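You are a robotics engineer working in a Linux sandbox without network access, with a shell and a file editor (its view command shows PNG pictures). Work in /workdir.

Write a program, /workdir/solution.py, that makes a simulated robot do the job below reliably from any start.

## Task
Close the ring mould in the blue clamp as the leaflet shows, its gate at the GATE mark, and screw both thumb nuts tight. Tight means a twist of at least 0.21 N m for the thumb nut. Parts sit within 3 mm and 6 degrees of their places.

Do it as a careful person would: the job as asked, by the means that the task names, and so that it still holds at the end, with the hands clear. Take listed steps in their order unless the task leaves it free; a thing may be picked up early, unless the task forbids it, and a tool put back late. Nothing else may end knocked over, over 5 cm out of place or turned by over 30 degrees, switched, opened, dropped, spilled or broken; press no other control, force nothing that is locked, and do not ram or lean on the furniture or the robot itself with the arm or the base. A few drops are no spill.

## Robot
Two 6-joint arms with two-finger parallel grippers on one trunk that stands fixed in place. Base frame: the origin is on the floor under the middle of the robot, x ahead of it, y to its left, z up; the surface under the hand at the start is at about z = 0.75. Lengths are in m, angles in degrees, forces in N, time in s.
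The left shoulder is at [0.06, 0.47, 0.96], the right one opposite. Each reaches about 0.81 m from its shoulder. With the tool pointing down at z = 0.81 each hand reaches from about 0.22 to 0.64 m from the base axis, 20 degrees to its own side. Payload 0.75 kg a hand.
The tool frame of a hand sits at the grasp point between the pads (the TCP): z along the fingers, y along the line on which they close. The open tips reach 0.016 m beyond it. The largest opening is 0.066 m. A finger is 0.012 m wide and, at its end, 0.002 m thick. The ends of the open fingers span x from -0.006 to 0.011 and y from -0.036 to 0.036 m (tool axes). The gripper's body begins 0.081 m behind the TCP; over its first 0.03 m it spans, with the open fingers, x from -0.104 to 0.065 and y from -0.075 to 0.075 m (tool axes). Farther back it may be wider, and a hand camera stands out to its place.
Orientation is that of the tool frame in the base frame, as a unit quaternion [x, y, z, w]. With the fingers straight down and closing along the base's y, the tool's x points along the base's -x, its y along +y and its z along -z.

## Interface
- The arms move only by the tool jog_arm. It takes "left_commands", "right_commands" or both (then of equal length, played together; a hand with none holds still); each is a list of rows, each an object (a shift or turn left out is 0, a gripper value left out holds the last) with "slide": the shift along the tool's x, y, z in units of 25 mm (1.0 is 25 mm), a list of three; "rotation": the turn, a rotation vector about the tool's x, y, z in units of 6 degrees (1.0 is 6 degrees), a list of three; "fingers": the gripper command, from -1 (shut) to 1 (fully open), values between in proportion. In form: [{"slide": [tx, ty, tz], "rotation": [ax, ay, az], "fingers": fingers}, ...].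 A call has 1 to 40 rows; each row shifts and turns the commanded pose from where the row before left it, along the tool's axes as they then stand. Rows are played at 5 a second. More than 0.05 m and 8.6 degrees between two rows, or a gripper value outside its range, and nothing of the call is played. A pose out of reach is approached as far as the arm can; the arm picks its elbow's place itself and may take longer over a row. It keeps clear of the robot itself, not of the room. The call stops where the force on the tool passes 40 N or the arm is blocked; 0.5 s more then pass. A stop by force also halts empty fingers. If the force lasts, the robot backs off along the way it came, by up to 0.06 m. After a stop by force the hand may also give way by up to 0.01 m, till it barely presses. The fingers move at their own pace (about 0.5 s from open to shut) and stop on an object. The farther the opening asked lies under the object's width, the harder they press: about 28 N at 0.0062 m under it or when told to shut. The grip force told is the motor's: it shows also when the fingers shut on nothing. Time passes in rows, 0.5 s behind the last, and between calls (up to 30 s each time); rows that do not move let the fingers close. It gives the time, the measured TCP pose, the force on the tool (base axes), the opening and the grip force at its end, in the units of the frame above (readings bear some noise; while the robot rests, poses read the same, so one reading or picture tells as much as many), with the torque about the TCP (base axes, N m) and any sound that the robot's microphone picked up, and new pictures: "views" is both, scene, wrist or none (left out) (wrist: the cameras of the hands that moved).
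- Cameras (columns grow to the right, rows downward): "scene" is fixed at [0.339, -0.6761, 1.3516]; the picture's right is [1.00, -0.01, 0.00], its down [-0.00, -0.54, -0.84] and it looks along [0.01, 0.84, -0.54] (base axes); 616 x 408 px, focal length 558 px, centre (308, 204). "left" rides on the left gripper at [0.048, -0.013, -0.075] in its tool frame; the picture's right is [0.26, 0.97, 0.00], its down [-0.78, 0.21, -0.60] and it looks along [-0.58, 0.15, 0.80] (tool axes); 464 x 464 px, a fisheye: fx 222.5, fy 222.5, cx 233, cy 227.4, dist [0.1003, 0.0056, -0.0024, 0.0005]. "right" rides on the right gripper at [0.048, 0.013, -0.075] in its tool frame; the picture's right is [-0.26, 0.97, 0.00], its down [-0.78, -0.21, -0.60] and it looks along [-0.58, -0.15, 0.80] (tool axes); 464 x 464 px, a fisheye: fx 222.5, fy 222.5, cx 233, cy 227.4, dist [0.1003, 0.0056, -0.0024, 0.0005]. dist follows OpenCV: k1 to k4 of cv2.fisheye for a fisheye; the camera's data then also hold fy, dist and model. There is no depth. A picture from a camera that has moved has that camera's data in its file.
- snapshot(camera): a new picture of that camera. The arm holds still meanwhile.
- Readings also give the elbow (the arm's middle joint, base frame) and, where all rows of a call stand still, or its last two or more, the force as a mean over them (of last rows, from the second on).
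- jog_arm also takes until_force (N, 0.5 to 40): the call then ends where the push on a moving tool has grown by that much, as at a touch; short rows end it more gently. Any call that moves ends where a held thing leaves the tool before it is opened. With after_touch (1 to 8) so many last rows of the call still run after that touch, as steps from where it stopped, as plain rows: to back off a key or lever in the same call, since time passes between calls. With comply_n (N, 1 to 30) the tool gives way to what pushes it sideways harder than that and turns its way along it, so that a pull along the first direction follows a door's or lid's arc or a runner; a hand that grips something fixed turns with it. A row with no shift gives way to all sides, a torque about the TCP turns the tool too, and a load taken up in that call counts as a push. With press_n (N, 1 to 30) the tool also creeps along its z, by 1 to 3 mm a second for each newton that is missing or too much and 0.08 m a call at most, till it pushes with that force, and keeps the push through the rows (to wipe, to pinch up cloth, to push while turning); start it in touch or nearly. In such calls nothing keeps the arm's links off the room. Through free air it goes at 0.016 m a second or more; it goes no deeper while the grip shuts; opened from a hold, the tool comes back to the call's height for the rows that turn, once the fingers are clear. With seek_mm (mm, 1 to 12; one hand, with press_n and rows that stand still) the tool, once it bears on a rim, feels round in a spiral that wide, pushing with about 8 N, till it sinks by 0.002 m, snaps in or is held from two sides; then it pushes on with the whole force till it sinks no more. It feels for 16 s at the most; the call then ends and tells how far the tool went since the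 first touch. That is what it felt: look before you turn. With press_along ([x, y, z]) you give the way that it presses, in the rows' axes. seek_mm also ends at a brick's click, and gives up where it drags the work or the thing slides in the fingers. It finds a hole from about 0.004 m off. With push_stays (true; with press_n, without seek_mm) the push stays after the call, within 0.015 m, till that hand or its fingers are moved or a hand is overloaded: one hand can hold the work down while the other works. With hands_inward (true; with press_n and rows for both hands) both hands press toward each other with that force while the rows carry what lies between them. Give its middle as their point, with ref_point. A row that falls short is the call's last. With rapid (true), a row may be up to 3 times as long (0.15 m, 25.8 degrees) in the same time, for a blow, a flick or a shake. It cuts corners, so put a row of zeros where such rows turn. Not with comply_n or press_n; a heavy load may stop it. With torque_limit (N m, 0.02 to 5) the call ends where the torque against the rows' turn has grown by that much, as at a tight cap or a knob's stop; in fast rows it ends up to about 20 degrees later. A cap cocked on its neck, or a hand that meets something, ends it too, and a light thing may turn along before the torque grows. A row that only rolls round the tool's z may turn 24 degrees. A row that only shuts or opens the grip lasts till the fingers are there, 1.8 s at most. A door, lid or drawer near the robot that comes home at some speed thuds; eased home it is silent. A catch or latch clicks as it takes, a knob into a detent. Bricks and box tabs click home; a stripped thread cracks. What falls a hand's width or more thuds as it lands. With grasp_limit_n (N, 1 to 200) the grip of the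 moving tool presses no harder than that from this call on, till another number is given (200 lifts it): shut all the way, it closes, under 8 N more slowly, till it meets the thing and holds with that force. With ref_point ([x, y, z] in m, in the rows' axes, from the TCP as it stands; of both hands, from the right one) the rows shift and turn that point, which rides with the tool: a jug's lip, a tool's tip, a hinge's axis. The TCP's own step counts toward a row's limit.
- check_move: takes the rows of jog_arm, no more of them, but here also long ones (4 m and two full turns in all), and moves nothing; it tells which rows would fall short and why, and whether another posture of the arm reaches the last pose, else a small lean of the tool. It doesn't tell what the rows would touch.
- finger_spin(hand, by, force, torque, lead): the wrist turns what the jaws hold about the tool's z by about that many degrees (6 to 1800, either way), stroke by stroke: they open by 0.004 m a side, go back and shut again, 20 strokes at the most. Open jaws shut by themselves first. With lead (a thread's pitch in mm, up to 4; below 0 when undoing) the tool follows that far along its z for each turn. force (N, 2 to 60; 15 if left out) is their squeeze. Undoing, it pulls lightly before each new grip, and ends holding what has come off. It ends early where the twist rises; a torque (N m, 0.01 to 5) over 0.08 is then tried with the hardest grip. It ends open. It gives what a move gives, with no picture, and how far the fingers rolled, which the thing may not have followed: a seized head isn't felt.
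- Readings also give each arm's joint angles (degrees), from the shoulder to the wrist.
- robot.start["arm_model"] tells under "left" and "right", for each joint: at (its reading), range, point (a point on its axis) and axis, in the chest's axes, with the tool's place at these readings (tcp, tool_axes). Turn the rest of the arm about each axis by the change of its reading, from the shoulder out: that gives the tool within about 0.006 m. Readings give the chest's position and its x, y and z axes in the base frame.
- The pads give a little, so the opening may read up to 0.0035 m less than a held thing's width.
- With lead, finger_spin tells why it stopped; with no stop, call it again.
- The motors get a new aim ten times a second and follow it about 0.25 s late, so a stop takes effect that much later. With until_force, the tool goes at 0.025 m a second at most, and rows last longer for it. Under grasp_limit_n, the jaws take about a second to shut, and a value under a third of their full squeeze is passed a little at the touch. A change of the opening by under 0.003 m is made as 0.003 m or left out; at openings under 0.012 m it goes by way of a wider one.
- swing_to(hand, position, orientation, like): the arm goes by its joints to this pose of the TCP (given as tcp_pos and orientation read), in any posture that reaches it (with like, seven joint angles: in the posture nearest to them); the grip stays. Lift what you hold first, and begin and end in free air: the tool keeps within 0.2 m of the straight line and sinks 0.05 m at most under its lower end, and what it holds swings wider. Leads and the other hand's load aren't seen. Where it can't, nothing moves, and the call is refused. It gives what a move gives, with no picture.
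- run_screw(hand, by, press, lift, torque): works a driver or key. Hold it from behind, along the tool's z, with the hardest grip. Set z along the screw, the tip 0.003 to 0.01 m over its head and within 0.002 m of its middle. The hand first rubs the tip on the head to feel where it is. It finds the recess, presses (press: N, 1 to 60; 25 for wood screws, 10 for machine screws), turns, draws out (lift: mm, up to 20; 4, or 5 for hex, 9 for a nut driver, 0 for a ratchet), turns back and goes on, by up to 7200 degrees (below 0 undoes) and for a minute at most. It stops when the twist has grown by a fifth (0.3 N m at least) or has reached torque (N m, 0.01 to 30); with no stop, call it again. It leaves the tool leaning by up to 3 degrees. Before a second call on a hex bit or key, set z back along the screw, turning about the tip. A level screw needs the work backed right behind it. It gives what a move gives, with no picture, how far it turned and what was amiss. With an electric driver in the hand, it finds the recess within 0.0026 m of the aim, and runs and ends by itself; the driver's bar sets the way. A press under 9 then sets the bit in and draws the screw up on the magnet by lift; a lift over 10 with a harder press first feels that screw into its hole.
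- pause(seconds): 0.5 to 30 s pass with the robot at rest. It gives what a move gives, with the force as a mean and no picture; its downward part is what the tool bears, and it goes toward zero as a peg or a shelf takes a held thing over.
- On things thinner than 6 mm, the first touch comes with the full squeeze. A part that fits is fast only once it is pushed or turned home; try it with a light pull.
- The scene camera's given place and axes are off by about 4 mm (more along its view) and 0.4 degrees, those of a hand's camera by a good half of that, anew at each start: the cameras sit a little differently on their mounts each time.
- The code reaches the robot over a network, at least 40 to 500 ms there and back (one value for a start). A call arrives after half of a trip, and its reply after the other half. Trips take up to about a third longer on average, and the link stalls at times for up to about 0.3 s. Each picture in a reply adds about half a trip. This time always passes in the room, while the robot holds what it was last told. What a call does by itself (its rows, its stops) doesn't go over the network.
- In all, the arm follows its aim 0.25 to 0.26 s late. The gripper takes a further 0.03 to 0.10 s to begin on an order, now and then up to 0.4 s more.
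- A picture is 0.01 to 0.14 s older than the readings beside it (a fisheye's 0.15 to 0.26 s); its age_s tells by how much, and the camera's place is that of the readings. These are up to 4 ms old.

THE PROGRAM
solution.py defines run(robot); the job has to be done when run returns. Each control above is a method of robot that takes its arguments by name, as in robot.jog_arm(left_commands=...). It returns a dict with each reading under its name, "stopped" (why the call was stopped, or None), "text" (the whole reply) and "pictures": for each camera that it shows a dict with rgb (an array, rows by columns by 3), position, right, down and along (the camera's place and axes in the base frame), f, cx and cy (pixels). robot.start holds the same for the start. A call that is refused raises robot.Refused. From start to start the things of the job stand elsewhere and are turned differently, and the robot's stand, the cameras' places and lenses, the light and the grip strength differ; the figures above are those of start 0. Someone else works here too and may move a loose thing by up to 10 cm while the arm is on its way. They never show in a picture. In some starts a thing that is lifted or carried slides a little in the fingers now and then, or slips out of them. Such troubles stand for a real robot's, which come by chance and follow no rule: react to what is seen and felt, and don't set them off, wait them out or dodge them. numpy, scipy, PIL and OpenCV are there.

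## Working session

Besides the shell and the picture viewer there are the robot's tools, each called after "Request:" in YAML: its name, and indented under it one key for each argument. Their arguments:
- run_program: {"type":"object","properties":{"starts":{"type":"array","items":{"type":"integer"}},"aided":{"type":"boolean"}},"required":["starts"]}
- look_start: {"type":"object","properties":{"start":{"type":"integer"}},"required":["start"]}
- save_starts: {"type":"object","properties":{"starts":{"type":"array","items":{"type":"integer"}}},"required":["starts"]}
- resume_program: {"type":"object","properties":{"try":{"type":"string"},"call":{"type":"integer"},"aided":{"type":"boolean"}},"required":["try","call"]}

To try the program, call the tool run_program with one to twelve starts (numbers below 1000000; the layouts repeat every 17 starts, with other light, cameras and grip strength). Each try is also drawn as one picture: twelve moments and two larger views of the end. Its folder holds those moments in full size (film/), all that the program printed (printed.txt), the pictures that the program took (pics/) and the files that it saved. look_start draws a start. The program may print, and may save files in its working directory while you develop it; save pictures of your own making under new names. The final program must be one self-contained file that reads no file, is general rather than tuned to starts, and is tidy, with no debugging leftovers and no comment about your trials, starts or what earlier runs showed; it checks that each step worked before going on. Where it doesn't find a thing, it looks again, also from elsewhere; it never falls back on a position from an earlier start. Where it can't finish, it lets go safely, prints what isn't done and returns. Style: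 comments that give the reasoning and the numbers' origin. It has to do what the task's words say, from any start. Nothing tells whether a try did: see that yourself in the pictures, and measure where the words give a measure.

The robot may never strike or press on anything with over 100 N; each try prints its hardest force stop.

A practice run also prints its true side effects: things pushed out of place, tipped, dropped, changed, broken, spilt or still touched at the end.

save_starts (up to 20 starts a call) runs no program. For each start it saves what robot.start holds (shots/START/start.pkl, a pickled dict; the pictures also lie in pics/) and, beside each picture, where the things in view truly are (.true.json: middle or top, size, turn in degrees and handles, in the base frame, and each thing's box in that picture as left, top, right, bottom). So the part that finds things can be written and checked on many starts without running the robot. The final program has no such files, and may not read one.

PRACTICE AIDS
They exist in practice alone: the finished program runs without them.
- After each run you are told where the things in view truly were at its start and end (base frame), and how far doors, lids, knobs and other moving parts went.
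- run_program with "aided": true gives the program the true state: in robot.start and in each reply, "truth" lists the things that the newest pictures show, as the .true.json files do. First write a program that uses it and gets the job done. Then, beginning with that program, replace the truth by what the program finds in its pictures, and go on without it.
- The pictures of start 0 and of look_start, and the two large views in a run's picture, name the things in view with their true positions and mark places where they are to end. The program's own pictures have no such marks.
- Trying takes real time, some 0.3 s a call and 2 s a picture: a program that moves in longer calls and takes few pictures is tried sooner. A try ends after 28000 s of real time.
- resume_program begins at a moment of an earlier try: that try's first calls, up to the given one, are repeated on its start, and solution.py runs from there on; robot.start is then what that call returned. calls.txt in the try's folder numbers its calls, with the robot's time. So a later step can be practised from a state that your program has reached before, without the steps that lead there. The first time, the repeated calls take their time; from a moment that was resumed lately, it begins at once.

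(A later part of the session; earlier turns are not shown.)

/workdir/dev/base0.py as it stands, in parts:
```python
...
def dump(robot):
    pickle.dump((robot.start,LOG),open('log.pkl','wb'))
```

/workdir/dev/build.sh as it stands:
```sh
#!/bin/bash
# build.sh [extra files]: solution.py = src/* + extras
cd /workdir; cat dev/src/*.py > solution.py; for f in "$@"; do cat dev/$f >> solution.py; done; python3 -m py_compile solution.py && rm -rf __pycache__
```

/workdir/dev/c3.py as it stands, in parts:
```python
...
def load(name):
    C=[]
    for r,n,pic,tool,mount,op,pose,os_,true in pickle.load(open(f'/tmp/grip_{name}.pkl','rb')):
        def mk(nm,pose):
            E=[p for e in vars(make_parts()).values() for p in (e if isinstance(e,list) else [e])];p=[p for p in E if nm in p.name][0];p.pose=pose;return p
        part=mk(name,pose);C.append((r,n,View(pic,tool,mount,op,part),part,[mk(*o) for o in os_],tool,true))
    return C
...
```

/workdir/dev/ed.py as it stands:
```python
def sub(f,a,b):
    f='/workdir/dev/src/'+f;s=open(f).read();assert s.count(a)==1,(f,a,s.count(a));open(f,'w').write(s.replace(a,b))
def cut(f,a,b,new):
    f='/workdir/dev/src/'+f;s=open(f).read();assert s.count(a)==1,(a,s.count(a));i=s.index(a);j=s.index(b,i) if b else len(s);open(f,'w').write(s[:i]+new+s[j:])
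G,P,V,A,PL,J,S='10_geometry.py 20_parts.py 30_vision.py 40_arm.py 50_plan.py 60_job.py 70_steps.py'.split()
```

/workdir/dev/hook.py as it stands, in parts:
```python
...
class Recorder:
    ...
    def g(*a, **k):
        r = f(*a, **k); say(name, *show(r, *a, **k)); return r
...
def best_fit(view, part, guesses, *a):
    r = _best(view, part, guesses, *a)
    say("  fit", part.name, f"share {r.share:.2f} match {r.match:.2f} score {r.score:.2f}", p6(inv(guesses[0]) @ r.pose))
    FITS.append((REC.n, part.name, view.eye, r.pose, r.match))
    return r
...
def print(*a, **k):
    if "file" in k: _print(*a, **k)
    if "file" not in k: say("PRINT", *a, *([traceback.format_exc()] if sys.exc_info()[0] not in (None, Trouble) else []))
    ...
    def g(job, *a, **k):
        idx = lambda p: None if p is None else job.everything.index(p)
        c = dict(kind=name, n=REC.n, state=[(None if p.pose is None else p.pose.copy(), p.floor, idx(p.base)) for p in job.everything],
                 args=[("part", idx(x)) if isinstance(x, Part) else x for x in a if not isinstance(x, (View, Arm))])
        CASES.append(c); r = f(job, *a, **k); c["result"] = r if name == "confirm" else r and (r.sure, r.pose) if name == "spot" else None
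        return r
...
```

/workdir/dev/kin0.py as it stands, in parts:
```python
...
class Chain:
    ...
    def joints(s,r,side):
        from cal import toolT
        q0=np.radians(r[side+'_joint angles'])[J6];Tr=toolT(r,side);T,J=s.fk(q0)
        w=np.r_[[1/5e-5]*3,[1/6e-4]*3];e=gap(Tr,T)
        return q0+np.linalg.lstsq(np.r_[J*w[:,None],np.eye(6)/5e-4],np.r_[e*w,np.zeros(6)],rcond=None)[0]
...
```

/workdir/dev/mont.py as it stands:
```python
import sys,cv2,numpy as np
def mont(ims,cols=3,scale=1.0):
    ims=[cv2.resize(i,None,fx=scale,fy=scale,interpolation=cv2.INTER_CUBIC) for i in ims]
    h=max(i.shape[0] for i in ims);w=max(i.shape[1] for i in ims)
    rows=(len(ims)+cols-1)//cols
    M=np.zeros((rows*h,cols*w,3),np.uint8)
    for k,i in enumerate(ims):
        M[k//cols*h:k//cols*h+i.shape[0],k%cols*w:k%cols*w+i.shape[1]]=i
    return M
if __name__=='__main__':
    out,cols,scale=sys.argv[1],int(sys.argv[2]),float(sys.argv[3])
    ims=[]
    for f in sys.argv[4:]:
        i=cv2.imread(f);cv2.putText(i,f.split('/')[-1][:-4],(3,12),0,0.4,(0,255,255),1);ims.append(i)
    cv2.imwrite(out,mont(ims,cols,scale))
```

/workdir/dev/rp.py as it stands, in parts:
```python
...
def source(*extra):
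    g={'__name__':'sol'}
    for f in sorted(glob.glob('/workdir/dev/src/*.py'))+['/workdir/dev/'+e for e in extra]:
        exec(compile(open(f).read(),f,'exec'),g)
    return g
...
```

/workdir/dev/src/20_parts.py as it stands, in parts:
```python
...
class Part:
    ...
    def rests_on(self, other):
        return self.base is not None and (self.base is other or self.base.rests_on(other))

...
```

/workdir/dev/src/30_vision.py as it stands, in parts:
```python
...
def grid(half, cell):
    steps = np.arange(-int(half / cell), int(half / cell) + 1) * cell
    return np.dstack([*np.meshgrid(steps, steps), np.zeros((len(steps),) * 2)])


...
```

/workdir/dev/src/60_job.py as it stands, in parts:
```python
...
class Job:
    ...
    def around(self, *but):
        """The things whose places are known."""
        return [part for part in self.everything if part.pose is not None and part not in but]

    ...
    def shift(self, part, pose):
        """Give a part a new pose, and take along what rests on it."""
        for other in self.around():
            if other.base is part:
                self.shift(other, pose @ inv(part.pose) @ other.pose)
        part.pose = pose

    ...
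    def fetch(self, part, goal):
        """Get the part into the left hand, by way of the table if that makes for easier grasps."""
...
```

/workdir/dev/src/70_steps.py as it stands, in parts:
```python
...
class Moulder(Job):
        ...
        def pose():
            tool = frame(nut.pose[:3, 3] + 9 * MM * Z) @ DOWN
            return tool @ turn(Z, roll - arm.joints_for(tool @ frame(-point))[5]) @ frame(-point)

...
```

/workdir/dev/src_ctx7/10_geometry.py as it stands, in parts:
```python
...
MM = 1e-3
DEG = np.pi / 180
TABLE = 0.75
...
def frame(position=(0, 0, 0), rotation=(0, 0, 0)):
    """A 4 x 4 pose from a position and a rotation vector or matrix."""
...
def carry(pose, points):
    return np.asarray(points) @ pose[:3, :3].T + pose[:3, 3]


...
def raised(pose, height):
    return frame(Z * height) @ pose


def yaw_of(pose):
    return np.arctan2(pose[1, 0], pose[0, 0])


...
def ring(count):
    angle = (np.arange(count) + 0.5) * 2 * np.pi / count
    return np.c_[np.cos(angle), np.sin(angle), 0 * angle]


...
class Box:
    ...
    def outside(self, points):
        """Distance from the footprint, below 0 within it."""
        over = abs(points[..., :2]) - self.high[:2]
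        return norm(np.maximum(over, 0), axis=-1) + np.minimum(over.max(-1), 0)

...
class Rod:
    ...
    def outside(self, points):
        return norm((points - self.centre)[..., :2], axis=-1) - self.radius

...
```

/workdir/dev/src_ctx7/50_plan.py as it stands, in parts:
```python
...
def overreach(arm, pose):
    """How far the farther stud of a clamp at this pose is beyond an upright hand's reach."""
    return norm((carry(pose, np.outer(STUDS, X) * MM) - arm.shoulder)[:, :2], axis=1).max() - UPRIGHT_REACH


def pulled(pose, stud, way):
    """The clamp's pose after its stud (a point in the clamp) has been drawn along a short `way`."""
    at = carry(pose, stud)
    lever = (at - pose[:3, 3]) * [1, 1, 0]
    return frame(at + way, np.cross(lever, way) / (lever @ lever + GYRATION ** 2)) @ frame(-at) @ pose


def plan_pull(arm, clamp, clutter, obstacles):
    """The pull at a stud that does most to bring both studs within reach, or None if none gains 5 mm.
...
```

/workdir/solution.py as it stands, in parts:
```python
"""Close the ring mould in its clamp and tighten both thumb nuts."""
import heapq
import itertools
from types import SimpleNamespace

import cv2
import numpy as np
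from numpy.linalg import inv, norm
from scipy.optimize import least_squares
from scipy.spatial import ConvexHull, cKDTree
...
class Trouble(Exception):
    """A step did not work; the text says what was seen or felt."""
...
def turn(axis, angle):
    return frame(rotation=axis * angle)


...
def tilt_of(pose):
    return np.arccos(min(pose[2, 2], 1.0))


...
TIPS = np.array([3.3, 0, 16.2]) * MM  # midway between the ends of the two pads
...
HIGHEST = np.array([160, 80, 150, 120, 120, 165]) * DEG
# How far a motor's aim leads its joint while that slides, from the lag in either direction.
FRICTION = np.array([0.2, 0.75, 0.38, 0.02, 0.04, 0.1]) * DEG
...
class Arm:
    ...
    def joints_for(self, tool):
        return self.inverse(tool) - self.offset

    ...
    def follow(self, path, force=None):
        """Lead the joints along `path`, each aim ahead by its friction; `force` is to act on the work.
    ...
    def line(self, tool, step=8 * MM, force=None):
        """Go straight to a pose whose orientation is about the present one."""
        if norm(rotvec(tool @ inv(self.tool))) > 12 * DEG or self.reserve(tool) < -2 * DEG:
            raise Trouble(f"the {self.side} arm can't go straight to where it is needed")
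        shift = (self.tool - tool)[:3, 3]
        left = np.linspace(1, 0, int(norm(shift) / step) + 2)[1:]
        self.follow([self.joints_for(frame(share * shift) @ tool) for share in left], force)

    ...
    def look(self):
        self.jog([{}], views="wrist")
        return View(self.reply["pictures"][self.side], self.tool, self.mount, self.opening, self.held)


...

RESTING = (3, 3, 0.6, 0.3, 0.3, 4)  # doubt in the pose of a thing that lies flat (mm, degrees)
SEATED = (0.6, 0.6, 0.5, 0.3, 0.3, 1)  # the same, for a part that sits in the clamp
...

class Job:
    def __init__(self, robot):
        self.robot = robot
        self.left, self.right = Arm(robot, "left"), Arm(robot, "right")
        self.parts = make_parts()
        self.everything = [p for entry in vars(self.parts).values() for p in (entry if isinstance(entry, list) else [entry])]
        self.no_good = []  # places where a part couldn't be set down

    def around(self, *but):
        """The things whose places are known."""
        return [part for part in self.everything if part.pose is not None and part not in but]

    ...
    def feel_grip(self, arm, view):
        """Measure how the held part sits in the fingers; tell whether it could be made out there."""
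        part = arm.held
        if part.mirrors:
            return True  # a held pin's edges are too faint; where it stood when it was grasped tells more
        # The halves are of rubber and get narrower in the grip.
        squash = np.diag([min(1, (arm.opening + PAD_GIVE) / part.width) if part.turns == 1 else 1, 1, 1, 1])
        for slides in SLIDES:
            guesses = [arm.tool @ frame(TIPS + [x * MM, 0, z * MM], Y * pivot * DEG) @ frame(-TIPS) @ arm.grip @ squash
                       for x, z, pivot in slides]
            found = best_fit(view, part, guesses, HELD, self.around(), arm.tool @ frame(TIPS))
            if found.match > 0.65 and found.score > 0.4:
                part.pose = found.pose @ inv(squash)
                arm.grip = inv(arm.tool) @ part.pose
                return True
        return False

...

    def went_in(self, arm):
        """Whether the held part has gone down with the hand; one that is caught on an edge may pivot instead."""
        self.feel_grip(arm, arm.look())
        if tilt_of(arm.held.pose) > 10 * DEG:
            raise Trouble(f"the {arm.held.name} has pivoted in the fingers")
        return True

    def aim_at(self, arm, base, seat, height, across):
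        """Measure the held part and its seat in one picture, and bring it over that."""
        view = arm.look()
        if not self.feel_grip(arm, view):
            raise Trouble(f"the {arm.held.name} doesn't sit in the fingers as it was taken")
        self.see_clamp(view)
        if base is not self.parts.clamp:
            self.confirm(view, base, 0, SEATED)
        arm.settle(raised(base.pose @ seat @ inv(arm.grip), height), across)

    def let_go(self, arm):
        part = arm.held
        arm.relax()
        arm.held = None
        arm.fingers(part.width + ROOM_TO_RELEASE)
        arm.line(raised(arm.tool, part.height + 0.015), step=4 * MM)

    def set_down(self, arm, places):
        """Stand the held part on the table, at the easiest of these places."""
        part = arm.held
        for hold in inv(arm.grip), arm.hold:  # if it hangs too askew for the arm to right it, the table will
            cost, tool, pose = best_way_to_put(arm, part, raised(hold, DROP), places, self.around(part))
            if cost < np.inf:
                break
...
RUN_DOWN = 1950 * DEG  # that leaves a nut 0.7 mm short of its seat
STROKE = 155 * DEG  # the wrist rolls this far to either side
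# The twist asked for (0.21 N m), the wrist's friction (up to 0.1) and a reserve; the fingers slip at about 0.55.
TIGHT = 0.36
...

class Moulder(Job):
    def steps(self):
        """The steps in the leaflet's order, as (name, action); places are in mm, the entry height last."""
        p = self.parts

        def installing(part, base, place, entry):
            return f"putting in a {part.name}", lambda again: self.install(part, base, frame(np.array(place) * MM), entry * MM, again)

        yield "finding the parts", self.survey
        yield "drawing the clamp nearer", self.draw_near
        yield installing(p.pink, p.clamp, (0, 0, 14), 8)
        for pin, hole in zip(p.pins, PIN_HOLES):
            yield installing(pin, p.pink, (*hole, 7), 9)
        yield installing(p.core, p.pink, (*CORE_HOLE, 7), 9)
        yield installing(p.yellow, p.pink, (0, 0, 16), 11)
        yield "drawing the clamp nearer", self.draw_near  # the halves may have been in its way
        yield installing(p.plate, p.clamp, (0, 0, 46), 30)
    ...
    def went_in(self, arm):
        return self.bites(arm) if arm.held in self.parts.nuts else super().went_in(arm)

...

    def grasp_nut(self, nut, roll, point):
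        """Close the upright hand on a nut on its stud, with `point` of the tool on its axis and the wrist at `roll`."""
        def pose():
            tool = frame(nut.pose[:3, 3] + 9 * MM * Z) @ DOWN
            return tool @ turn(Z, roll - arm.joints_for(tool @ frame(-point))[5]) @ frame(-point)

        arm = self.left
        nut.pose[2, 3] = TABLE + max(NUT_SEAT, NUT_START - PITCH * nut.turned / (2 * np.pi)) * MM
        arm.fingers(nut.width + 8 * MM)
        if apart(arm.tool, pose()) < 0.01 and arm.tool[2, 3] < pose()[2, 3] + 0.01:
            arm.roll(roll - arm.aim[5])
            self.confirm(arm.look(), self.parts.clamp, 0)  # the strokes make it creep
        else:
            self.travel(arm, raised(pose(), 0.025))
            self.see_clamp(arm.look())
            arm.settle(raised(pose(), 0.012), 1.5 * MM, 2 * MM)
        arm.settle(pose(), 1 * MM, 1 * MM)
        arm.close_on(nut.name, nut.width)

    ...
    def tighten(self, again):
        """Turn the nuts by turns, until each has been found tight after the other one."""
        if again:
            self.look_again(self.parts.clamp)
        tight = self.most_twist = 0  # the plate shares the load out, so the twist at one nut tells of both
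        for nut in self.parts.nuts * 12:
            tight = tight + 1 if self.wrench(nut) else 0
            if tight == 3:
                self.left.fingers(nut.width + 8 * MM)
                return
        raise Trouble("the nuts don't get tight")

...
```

```bash
cd /workdir; cat > dev/lay.py <<'EOF'
"""true start layouts from the aided runs, with each table's shift"""
import glob,pickle,numpy as np,os
def layouts():
    if os.path.exists('/tmp/lay.pkl'): return pickle.load(open('/tmp/lay.pkl','rb'))
    out={}
    for d in sorted(glob.glob('/workdir/runs/04[36]*')):
        i=int(d.split('start')[-1])%17
        if i in out: continue
        start,log,_=pickle.load(open(d+'/rec.pkl','rb'));by={}
        for r in [start]+[l[2] for l in log[:58]]:
            for t in r.get('truth') or []:
                if not any(np.hypot(*(np.array(t['centre'])-u['centre'])[:2])<.004 for u in by.setdefault(t['name'],[])): by[t['name']].append(t)
        for r in [l[2] for l in log]:
            for t in r.get('truth') or []:
                if t['name'] in('pad','weight board','mould leaflet'): by.setdefault(t['name'],[t])
        by['shift']=np.array(by['pad'][0]['centre'][:2])-[0.44,0.525] if 'pad' in by else np.array(by['weight board'][0]['centre'][:2])-[0.555,-0.565]
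        out[i]=by
    pickle.dump(out,open('/tmp/lay.pkl','wb'));return out
if __name__=='__main__':
    for i,by in sorted(layouts().items()):
        ref=by['shift'];print(i,ref.round(3),*[f"{n[:5]}({by[n][0]['centre'][0]-ref[0]:.2f},{by[n][0]['centre'][1]-ref[1]:.2f})" for n in ('mould clamp','pressure plate','fittings board','pink mould half','yellow mould half','mould leaflet') if n in by])
    print({k:v[0] for k,v in by.items() if k in('plate rest','mould leaflet')})
EOF
python3 dev/lay.py
```

```text
0 [0. 0.] mould(0.44,0.12) press(0.49,-0.09) fitti(0.37,-0.09) pink (0.29,0.14) yello(0.46,0.24) mould(0.75,0.17)
1 [ 0.   -0.05] mould(0.42,0.10) press(0.53,-0.08) fitti(0.35,-0.09) pink (0.38,0.25) yello(0.29,0.15) mould(0.76,0.04)
2 [0.   0.05] mould(0.48,0.15) press(0.54,-0.06) fitti(0.41,-0.10) pink (0.48,0.31) yello(0.33,0.02) mould(0.71,0.03)
3 [0.   0.05] mould(0.48,0.11) press(0.50,-0.11) fitti(0.35,-0.12) pink (0.39,0.28) yello(0.34,0.14) mould(0.73,0.05)
4 [-0.05 -0.05] mould(0.51,0.11) press(0.55,-0.09) fitti(0.34,-0.07) pink (0.47,0.27) yello(0.36,0.15) mould(0.75,0.19)
5 [-0.05 -0.05] mould(0.50,0.16) press(0.50,-0.09) fitti(0.36,-0.11) pink (0.34,0.34) yello(0.47,0.34) mould(0.75,0.16)
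6 [0.   0.05] mould(0.44,0.17) press(0.52,-0.11) fitti(0.36,-0.06) pink (0.34,0.34) yello(0.52,0.32) mould(0.74,0.11)
7 [0.05 0.  ] mould(0.39,0.13) press(0.51,-0.05) fitti(0.36,-0.06) pink (0.43,0.36) yello(0.53,0.10) mould(0.75,0.19)
8 [ 0.   -0.05] mould(0.41,0.09) press(0.53,-0.10) fitti(0.37,-0.09) pink (0.31,0.27) yello(0.47,0.26) mould(0.75,0.16)
9 [ 0.05 -0.05] mould(0.47,0.10) press(0.53,-0.12) fitti(0.39,-0.10) pink (0.27,0.08) yello(0.31,0.24) mould(0.74,0.11)
10 [0.1 0. ] mould(0.36,0.10) press(0.53,-0.08) fitti(0.39,-0.13) pink (0.36,0.26) yello(0.52,0.12) mould(0.70,0.15)
11 [0.05 0.05] mould(0.49,0.11) press(0.52,-0.10) fitti(0.33,-0.08) pink (0.29,0.11) yello(0.35,0.31) mould(0.74,0.18)
12 [ 0.   -0.05] mould(0.51,0.11) press(0.54,-0.09) fitti(0.41,-0.10) pink (0.52,0.27) yello(0.40,0.30) mould(0.73,0.21)
13 [0.05 0.05] mould(0.47,0.16) press(0.50,0.00) fitti(0.35,-0.05) pink (0.32,0.15) yello(0.51,0.30) mould(0.75,0.02)
14 [0.   0.05] mould(0.49,0.10) press(0.53,-0.07) fitti(0.36,-0.08) pink (0.31,0.12) yello(0.52,0.26) mould(0.75,0.12)
15 [0.   0.05] mould(0.39,0.09) press(0.53,-0.03) fitti(0.36,-0.11) pink (0.28,0.14) yello(0.50,0.23) mould(0.71,0.19)
16 [0. 0.] mould(0.46,0.10) press(0.52,-0.07) fitti(0.38,-0.09) pink (0.28,0.06) yello(0.41,0.26) mould(0.73,0.11)
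{'plate rest': {'name': 'plate rest', 'centre': [0.516, -0.074, 0.756], 'size': [0.082, 0.06, 0.012], 'yaw': -109.0, 'tilt': 0, 'foot_top_z': [0.75, 0.762]}, 'mould leaflet': {'name': 'mould leaflet', 'centre': [0.734, 0.106, 0.883], 'size': [0.42, 0.193, 0.265], 'yaw': -90.0, 'tilt': 0, 'foot_top_z': [0.75, 1.015]}}
```

```bash
cd /workdir; nproc; cat > dev/synth.py <<'EOF'
"""planner over made-up layouts like the real ones"""
import sys,time;sys.path.insert(0,'/workdir/dev')
from rp import *
from lay import layouts
from multiprocessing import Pool
LAY=layouts()
os.makedirs('/tmp/rp',exist_ok=True);os.chdir('/tmp/rp');g=source();globals().update({k:v for k,v in g.items() if not k.startswith('__')})
def make(seed):
    rng=np.random.default_rng(seed);U=rng.uniform
    class R:pass
    R.start=pickle.load(open(f'/workdir/shots/0/start.pkl','rb'));job=Moulder(R);P=job.parts
    while True:
        sh=LAY[int(rng.integers(17))]['shift'];at=lambda x,y,yaw,z=0:frame([x+sh[0],y+sh[1],TABLE+z],Z*yaw*DEG)
        P.clamp.pose=at(U(.36,.52),U(.08,.18),U(-180,180));P.plate.pose=at(U(.49,.56),U(-.13,0),U(-122,-56),.012);P.board.pose=at(U(.33,.42),U(-.13,-.05),U(-120,-56))
        for h in P.pink,P.yellow:h.pose=at(U(.27,.54),U(.02,.37),U(-180,180))
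        big=[P.clamp,P.plate,P.board,P.pink,P.yellow]
        if P.clamp.pose[0,3]<.545 and all(a.solids[0].outside(carry(inv(a.pose)@b.pose,b.footprint)).min()>.03 for a in big for b in big if a is not b) and min(carry(a.pose,a.footprint)[:,0].min() for a in big)>.235+sh[0]:break
    for p,(x,y,z) in zip([*P.nuts,*P.spacers,*P.pins,P.core],[(30,42,12),(-30,42,12),(30,-3,12),(-30,-3,12),(0,-45,6),(-40,-45,6),(40,-42,12)]):
        p.pose=P.board.pose@frame(np.array([x,y,z])*MM);p.base=P.board
    for p in job.everything:p.floor=p.pose[2,3]
    rest=Part('rest',[Box(82,60,0,12)]);rest.pose=raised(P.plate.pose,-.012)
    def clutter(centre,part):
        s=(grid(0.3,4*MM)+[*centre,TABLE]).reshape(-1,3);bare=(s[:,0]>.225+sh[0])&(s[:,0]<.63+sh[0])&(s[:,1]<.44+sh[1])&(norm(s[:,:2]-centre,axis=1)<.27)
        for o in job.around(part)+[rest]:
            if o.floor<TABLE+.013 and not o.rests_on(part):bare&=o.solids[0].outside(carry(inv(o.pose),s))>.004
        return cKDTree(s[~bare])
    job.clutter=clutter;return job,rng,sh
def one(seed):
    job,rng,sh=make(seed);P=job.parts;L=job.left;out=[f'{seed:3d}'];t0=time.time()
    def draw():
        for _ in range(4):
            if overreach(L,P.clamp.pose)<0:break
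            pull=plan_pull(L,P.clamp,job.clutter(P.clamp.pose[:2,3]+[-.04,.03],P.clamp),job.around())
            if pull is None:break
            for k in range(10):job.shift(P.clamp,pulled(P.clamp.pose,pull.stud,pull.direction*pull.length/10))
            out.append(f'p{pull.length/MM:.0f}')
        out.append(f'over{overreach(L,P.clamp.pose)/MM:.0f}')
    def take(plan,part):
        out.append(f'{plan.arm.side[0]}{plan.cost:.0f}');part.pose=plan.goal;part.base=None;part.floor=part.pose[2,3]
    job.take=take;job.set_down=lambda *a:None;draw()
    seq=[(P.pink,(0,0,14)),(P.pins[0],(-14,-25,21)),(P.pins[1],(14,-25,21)),(P.core,(0,12,21)),(P.yellow,(0,0,30)),(P.plate,(0,0,46)),(P.spacers[0],(-55,0,54)),(P.spacers[1],(55,0,54)),(P.nuts[0],(-55,0,71.5)),(P.nuts[1],(55,0,71.5))]
    victim=seq[rng.integers(10)][0]
    for part,seat in seq:
        if part is P.plate:draw()
        if part is victim and part is not P.plate:
            taken=job.clutter(part.pose[:2,3],part)
            for k in range(50):
                q=frame(ring(36)[rng.integers(36)]*rng.uniform(.06,.1))@part.pose;q[2,3]=TABLE
                if taken.query(carry(q,part.footprint))[0].min()>.012:part.pose,part.floor,part.base=q,TABLE,None;out.append('mv');break
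        out.append('|');goal=P.clamp.pose@frame(np.array(seat)*MM)
        try:job.fetch(part,goal)
        except Trouble as e:out.append(f'FAIL {part.name} {part.pose[:2,3].round(3)} {yaw_of(part.pose)/DEG:.0f} clamp {P.clamp.pose[:2,3].round(3)} {yaw_of(P.clamp.pose)/DEG:.0f} sh {sh.round(2)}')
        part.pose,part.base,part.floor=goal,P.clamp,goal[2,3]
    return ' '.join(out)+f'  {time.time()-t0:.0f}s'
if __name__=='__main__':
    seeds=range(*map(int,sys.argv[1].split(':'))) if ':' in sys.argv[1] else map(int,sys.argv[1:])
    with Pool(2) as pool:
        for r in pool.imap(one,seeds):print(r,flush=True)
EOF
cd dev; time OMP_NUM_THREADS=1 timeout 560 python3 synth.py 0:40 > /tmp/synth.txt; wc -l /tmp/synth.txt; head -3 /tmp/synth.txt; grep FAIL /tmp/synth.txt
```

```text
2
37 /tmp/synth.txt
  0 over-4 | l2 | l1 | l1 | l1 | l1 over-4 | l5 | l2 | l1 | r1 l0 mv | l1 l0  18s
  1 over-20 | l2 | l1 | l1 | l2 | l1 over-20 | l3 | l2 | l1 mv | r0 l0 | r0 l0  5s
  2 p30 over-13 | l2 | l1 | l1 | l2 | l1 over-13 | l9 | l2 mv | l1 | r0 l0 | l1 l0  21s
real	9m20.009s
user	0m0.466s
sys	0m0.154s
```

```bash
cat /tmp/synth.txt | cut -c1-150
```

```text
  0 over-4 | l2 | l1 | l1 | l1 | l1 over-4 | l5 | l2 | l1 | r1 l0 mv | l1 l0  18s
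  1 over-20 | l2 | l1 | l1 | l2 | l1 over-20 | l3 | l2 | l1 mv | r0 l0 | r0 l0  5s
  2 p30 over-13 | l2 | l1 | l1 | l2 | l1 over-13 | l9 | l2 mv | l1 | r0 l0 | l1 l0  21s
  3 over-19 | l2 | l1 | l1 | l3 | l1 over-19 | l9 mv | r2 l1 | l2 | r0 l0 | r0 l0  35s
  4 p25 over-12 | l2 | l2 | l1 | r1 l1 | l1 over-12 | r3 l2 | r2 l1 | l2 | r0 l0 mv | r0 l0  55s
  5 over-107 | l2 | l2 | l1 | l4 | l1 over-107 | r3 l2 | l3 | l2 mv | r0 l0 | r0 l0  22s
  6 p30 over-12 | l2 | l1 | l1 | l2 | l1 over-12 | r14 l2 | l3 | l2 | r0 l0 | r0 l0  22s
  7 p20 over-13 mv | l2 | l1 | l1 | l3 | l1 over-13 | r3 l2 | l3 | l2 | r0 l0 | r0 l0  21s
  8 p95 p15 over-12 | l2 | l3 | l2 mv | l2 | l1 over-12 | r3 l2 | r2 l1 | l3 | r0 l0 | r0 l0  39s
  9 over-84 | l2 | l1 | l1 | l2 mv | l1 over-84 | l3 | l2 | l1 | r0 l0 | l1  4s
 10 over-7 | l2 mv | l1 | l1 | l3 | l1 over-7 | r3 l2 | l3 | l2 | r0 l0 | r0 l0  22s
 11 over-61 | l4 | l1 | l1 mv | r1 l1 | l1 l1 over-61 | l3 | l2 | l1 | r0 l0 | r0 l0  20s
 12 p20 over-13 | l2 | l1 | l1 | l2 | l1 over-13 | r7 l2 | l2 | l1 | r1 l0 mv | l1 l0  20s
 13 over-19 | l2 | l1 | l1 | l2 | l1 over-19 | l6 | l2 | l1 | r0 l0 mv | r1 l0  18s
 14 over-97 | l2 | l1 | l1 mv | l3 | l1 over-97 | r4 l2 | l2 | l1 | r0 l0 | r0 l0  26s
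 15 p40 over-12 | l2 | l3 | l1 | r1 l1 | l1 over-12 | r4 l2 | l4 | l2 | r0 l0 mv | l0  37s
 16 p60 over-12 | l2 | l3 | l2 | r1 l1 | l1 over-12 | r15 l2 | r2 l1 | l3 | r0 l0 mv | r0 l0  54s
 17 over-7 | l2 | l1 | l1 | l1 | l1 over-7 | r6 l2 | l2 | l1 | r0 l0 | r1 l0  22s
 18 over-32 | l2 | l1 | l1 mv | l2 | l1 over-32 | l5 | l2 | l1 | r0 l0 | r0 l0  18s
 19 over-110 | l2 | l2 | l1 | l3 mv | l1 over-110 | r3 l2 | l3 | l2 | r0 l0 | r0 l0  28s
 20 p65 over-12 | l2 | l2 | l1 | l3 | l1 over-12 | r3 l2 mv | r2 l1 | l2 | r0 l0 | r0 l0  47s
 21 over-96 | l2 mv | l2 | l1 | l1 | l1 over-96 | l3 | l2 | l1 | r0 l0 | l0  4s
 22 over-27 | l2 | l1 | l1 | l1 | l1 over-27 | r5 l2 | l2 | l1 | r0 l0 mv | l1 l0  23s
 23 over-29 | l2 | l2 | l1 | l3 | l1 over-29 | l5 | l3 | l2 | r0 l0 | l2  17s
 24 over-16 | l2 | l3 | l2 | r1 l1 | l1 over-16 | r3 l2 | r2 l1 | l3 mv | r0 l0 | r0 l0  51s
 25 p35 over-12 | l2 | l1 | l1 | l1 | l1 over-12 | r23 l2 | l2 | l1 mv | r0 l0 | r1 l0  24s
 26 over-50 | l2 | l1 | l1 mv | l3 | l1 over-50 | l5 | l2 | l1 | r0 l0 | l0  17s
 27 p20 over-12 | l2 | l1 | l1 | l1 | l1 over-12 | l3 | l2 | l1 mv | r0 l0 | l0  5s
 28 p95 over-13 | l2 | l2 | l1 | l2 | l1 over-13 | r3 l2 mv | r2 l1 | l2 | r0 l0 | r0 l0  51s
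 29 over-15 | l4 mv | l1 | l2 | r1 l1 | l1 over-15 | r4 l2 | r2 l1 | l2 | r0 l0 | r0 l0  56s
 30 over-8 | l2 | r1 l0 | l4 | r1 l1 | l1 over-8 | r3 l2 | r3 l1 mv | l1 | r0 l0 | r0 l0  57s
 31 over-95 | l2 | l1 | l1 | l2 | l1 over-95 | r4 l2 | l2 | l1 | r0 l0 | l1  19s
 32 p55 over-2 | l2 | l3 | l2 mv | l3 | l1 over-2 | r3 l2 | r3 l1 | l3 | r1 l0 | r0 l0  37s
 33 over-53 mv | l2 | l1 | l1 | l1 | l1 over-53 | r4 l2 | l2 | l1 | r0 l0 | r0 l0  20s
 34 p90 over-14 | l2 | l2 | l1 | l3 mv | l1 over-14 | r7 l2 | l4 | l3 | r0 l0 | r1 l0  20s
 35 over-8 | l2 | l1 | l1 | l1 | l1 over-8 | r5 l2 | l2 | l1 | r0 l0 mv | l0  23s
 36 p40 over-12 | l2 | l2 | l1 | l4 | l1 over-12 | r3 l2 | l3 | l2 mv | r0 l0 | r0 l0  22s
```

```bash
cd /workdir/dev; cat > /tmp/e3.py <<'EOF'
import sys;sys.path.insert(0,'/workdir/dev')
from ed import *
cut(G,'"""Close the ring mould','import heapq','''"""Close the ring mould in its clamp and tighten both thumb nuts.

The order is the leaflet's: pink half, two pins, core, yellow half, plate, two spacers, two nuts.
The fits leave about a millimetre and the arms' readings are off by several, so both arms are first calibrated
with their hand cameras, and each part is measured against its seat, in one picture, just before it goes in.
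The left hand does the assembly; what lies beyond its easy reach, the right hand first sets nearer on the table.
Lengths are in m and angles in radians, unless a comment says otherwise.
"""
''')
cut(J,"RESTING = (3","class Job:",'''# Doubt in a pose before it is fitted to a picture, as standard deviations along and about x, y, z (mm, degrees).
RESTING = 3, 3, 0.6, 0.3, 0.3, 4  # a thing that lies flat
FREE = 10, 10, 10, 5, 5, 5  # the same, seen by a hand that isn't calibrated yet
STANDING = 3, 3, 0.1, 0.1, 0.1, 1  # a pin in a thing that has just been measured
LEANING = 5, 5, 6, 10, 10, 4  # a part that has fallen
SEATED = 0.6, 0.6, 0.5, 0.3, 0.3, 1  # a part that sits in the clamp
PLACED = 2, 2, 1, 2, 2, 3  # a part that has just been put in, and is to be checked
HELD = 2, 0.4, 2, 1, 3, 1  # in the tool's axes: the pads fix it sideways; along them it can slide and pivot
# Slides in the fingers (mm along the tool's x and z) to start fits from, which catch within about 2 mm.
SLIDES = [list(itertools.product(*steps)) for steps in (((0, -2.5, 2.5), (0, 2.5)), (range(-9, 10, 2), range(-6, 10, 3)))]
PIVOTS = -30, -15, 15, 30  # degrees; the same for the core, which turns easily between the pads
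# Offsets (mm, along and across the pads) to try when a part doesn't enter; its chamfer catches within 1.2 mm.
TRIALS = ((0, 0), (0, 0), (1.4, 0), (-1.4, 0), (0, 1.3), (0, -1.3),
          (1.4, 1.3), (-1.4, -1.3), (1.4, -1.3), (-1.4, 1.3), (3, 0), (-3, 0))
DROP = 2.5 * MM  # where the fingers would touch down first, a part may be let go from so high
EASY = 4  # the cost of a move that leans the hand by about 35 degrees
# Roll, outward lean and sideways lean (degrees) and opening (mm) for the pictures that calibrate a hand.
STATIONS = (0, -18, 0, 66), (80, 10, 15, 40), (0, 35, 0, 14), (-80, 20, -15, 66), (-140, 0, 10, 26)
FARTHEST = 0.68  # x beyond which neither arm reaches; the leaflet stands there
CLOSE, AFAR = 0.21, 0.34  # from the camera to what it looks at
TOUR = (0.4, 0.2), (0.52, -0.07), (0.53, 0.25), (0.35, -0.08)  # pictures of these spots cover all that the arms reach


''')
cut(J,"        for slides in SLIDES:","            found = best_fit(view, part, guesses, HELD",'''        pivots = [frame(TIPS) @ turn(Y, angle * DEG) @ frame(-TIPS) for angle in PIVOTS if part is self.parts.core]
        for slides in SLIDES:
            changes = [frame([x * MM, 0, z * MM]) for x, z in slides] + pivots
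            guesses = [arm.tool @ change @ arm.grip @ squash for change in changes]
''')
cut(J,"    def went_in(","    def aim_at(",'''    def went_in(self, arm):
        """Whether the held part has gone in with the hand; one that is caught on an edge may pivot instead."""
        part = arm.held
        if part in self.parts.nuts:
            return self.bites(arm)
        if part not in self.parts.spacers:  # the stud keeps those straight
            self.feel_grip(arm, arm.look())
            if tilt_of(part.pose) > 10 * DEG:
                raise Trouble(f"the {part.name} has pivoted in the fingers")
        return True

    @staticmethod
    def bites(arm):
        """Give the held nut a first turn, and tell by a light pull whether the thread has caught."""
        def turn_nut(angle):
            centre = frame(arm.held.pose[:3, 3])
            poses = [centre @ turn(Z, -share * angle) @ inv(centre) @ arm.tool for share in np.linspace(0, 1, 20)[1:]]
            arm.follow([arm.joints_for(pose) for pose in poses], -1 * Z)

        angle = min(STROKE - arm.joints[5], 130 * DEG)
        turn_nut(angle)
        before = arm.tool
        arm.line(raised(before, 8 * MM), 3 * MM, 0 * Z)
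        if (arm.tool - before)[2, 3] > 3 * MM:
            turn_nut(-angle)
            return False
        arm.held.turned = angle
        return True

''')
cut(S,"    def went_in(","    def grasp_nut(","")
sub(S,"STROKE = 155 * DEG  # the wrist rolls this far to either side\n","")
sub(A,"# How far a motor's aim leads","STROKE = 155 * DEG  # the wrist rolls this far to either side to screw a nut on\n# How far a motor's aim leads")
sub(S,'''class Moulder(Job):
    def steps(self):
        """The steps in the leaflet's order, as (name, action); places are in mm, the entry height last."""
''','''class Moulder(Job):
    most_twist = 0  # felt so far; the plate shares the load out, so the twist at one nut tells of both

    def steps(self):
        """The steps in the leaflet's order, as (name, action); an action is told whether it has been tried before.

        A part's place on its base and the height over that at which it first touches are in mm.
        """
''')
sub(S,"        tight = self.most_twist = 0  # the plate shares the load out, so the twist at one nut tells of both\n","        tight = 0\n")
sub(J,"class Job:\n",'class Job:\n    """The two arms, what is known of the things, and the skills to find, take and put them."""\n\n')
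EOF
python3 /tmp/e3.py; sed -i 's/^trace(Moulder, "bites".*/trace(Job, "bites", lambda r, *a: (r,)); Job.bites = staticmethod(Job.bites)/' hook.py; ./build.sh; python3 -m pyflakes ../solution.py 2>&1 | head; awk 'length>130' ../solution.py | wc -l; wc ../solution.py; ./build.sh hook.py exp.py
```

```text
python3.13: No module named pyflakes
2
 1617 11242 84996 ../solution.py
```

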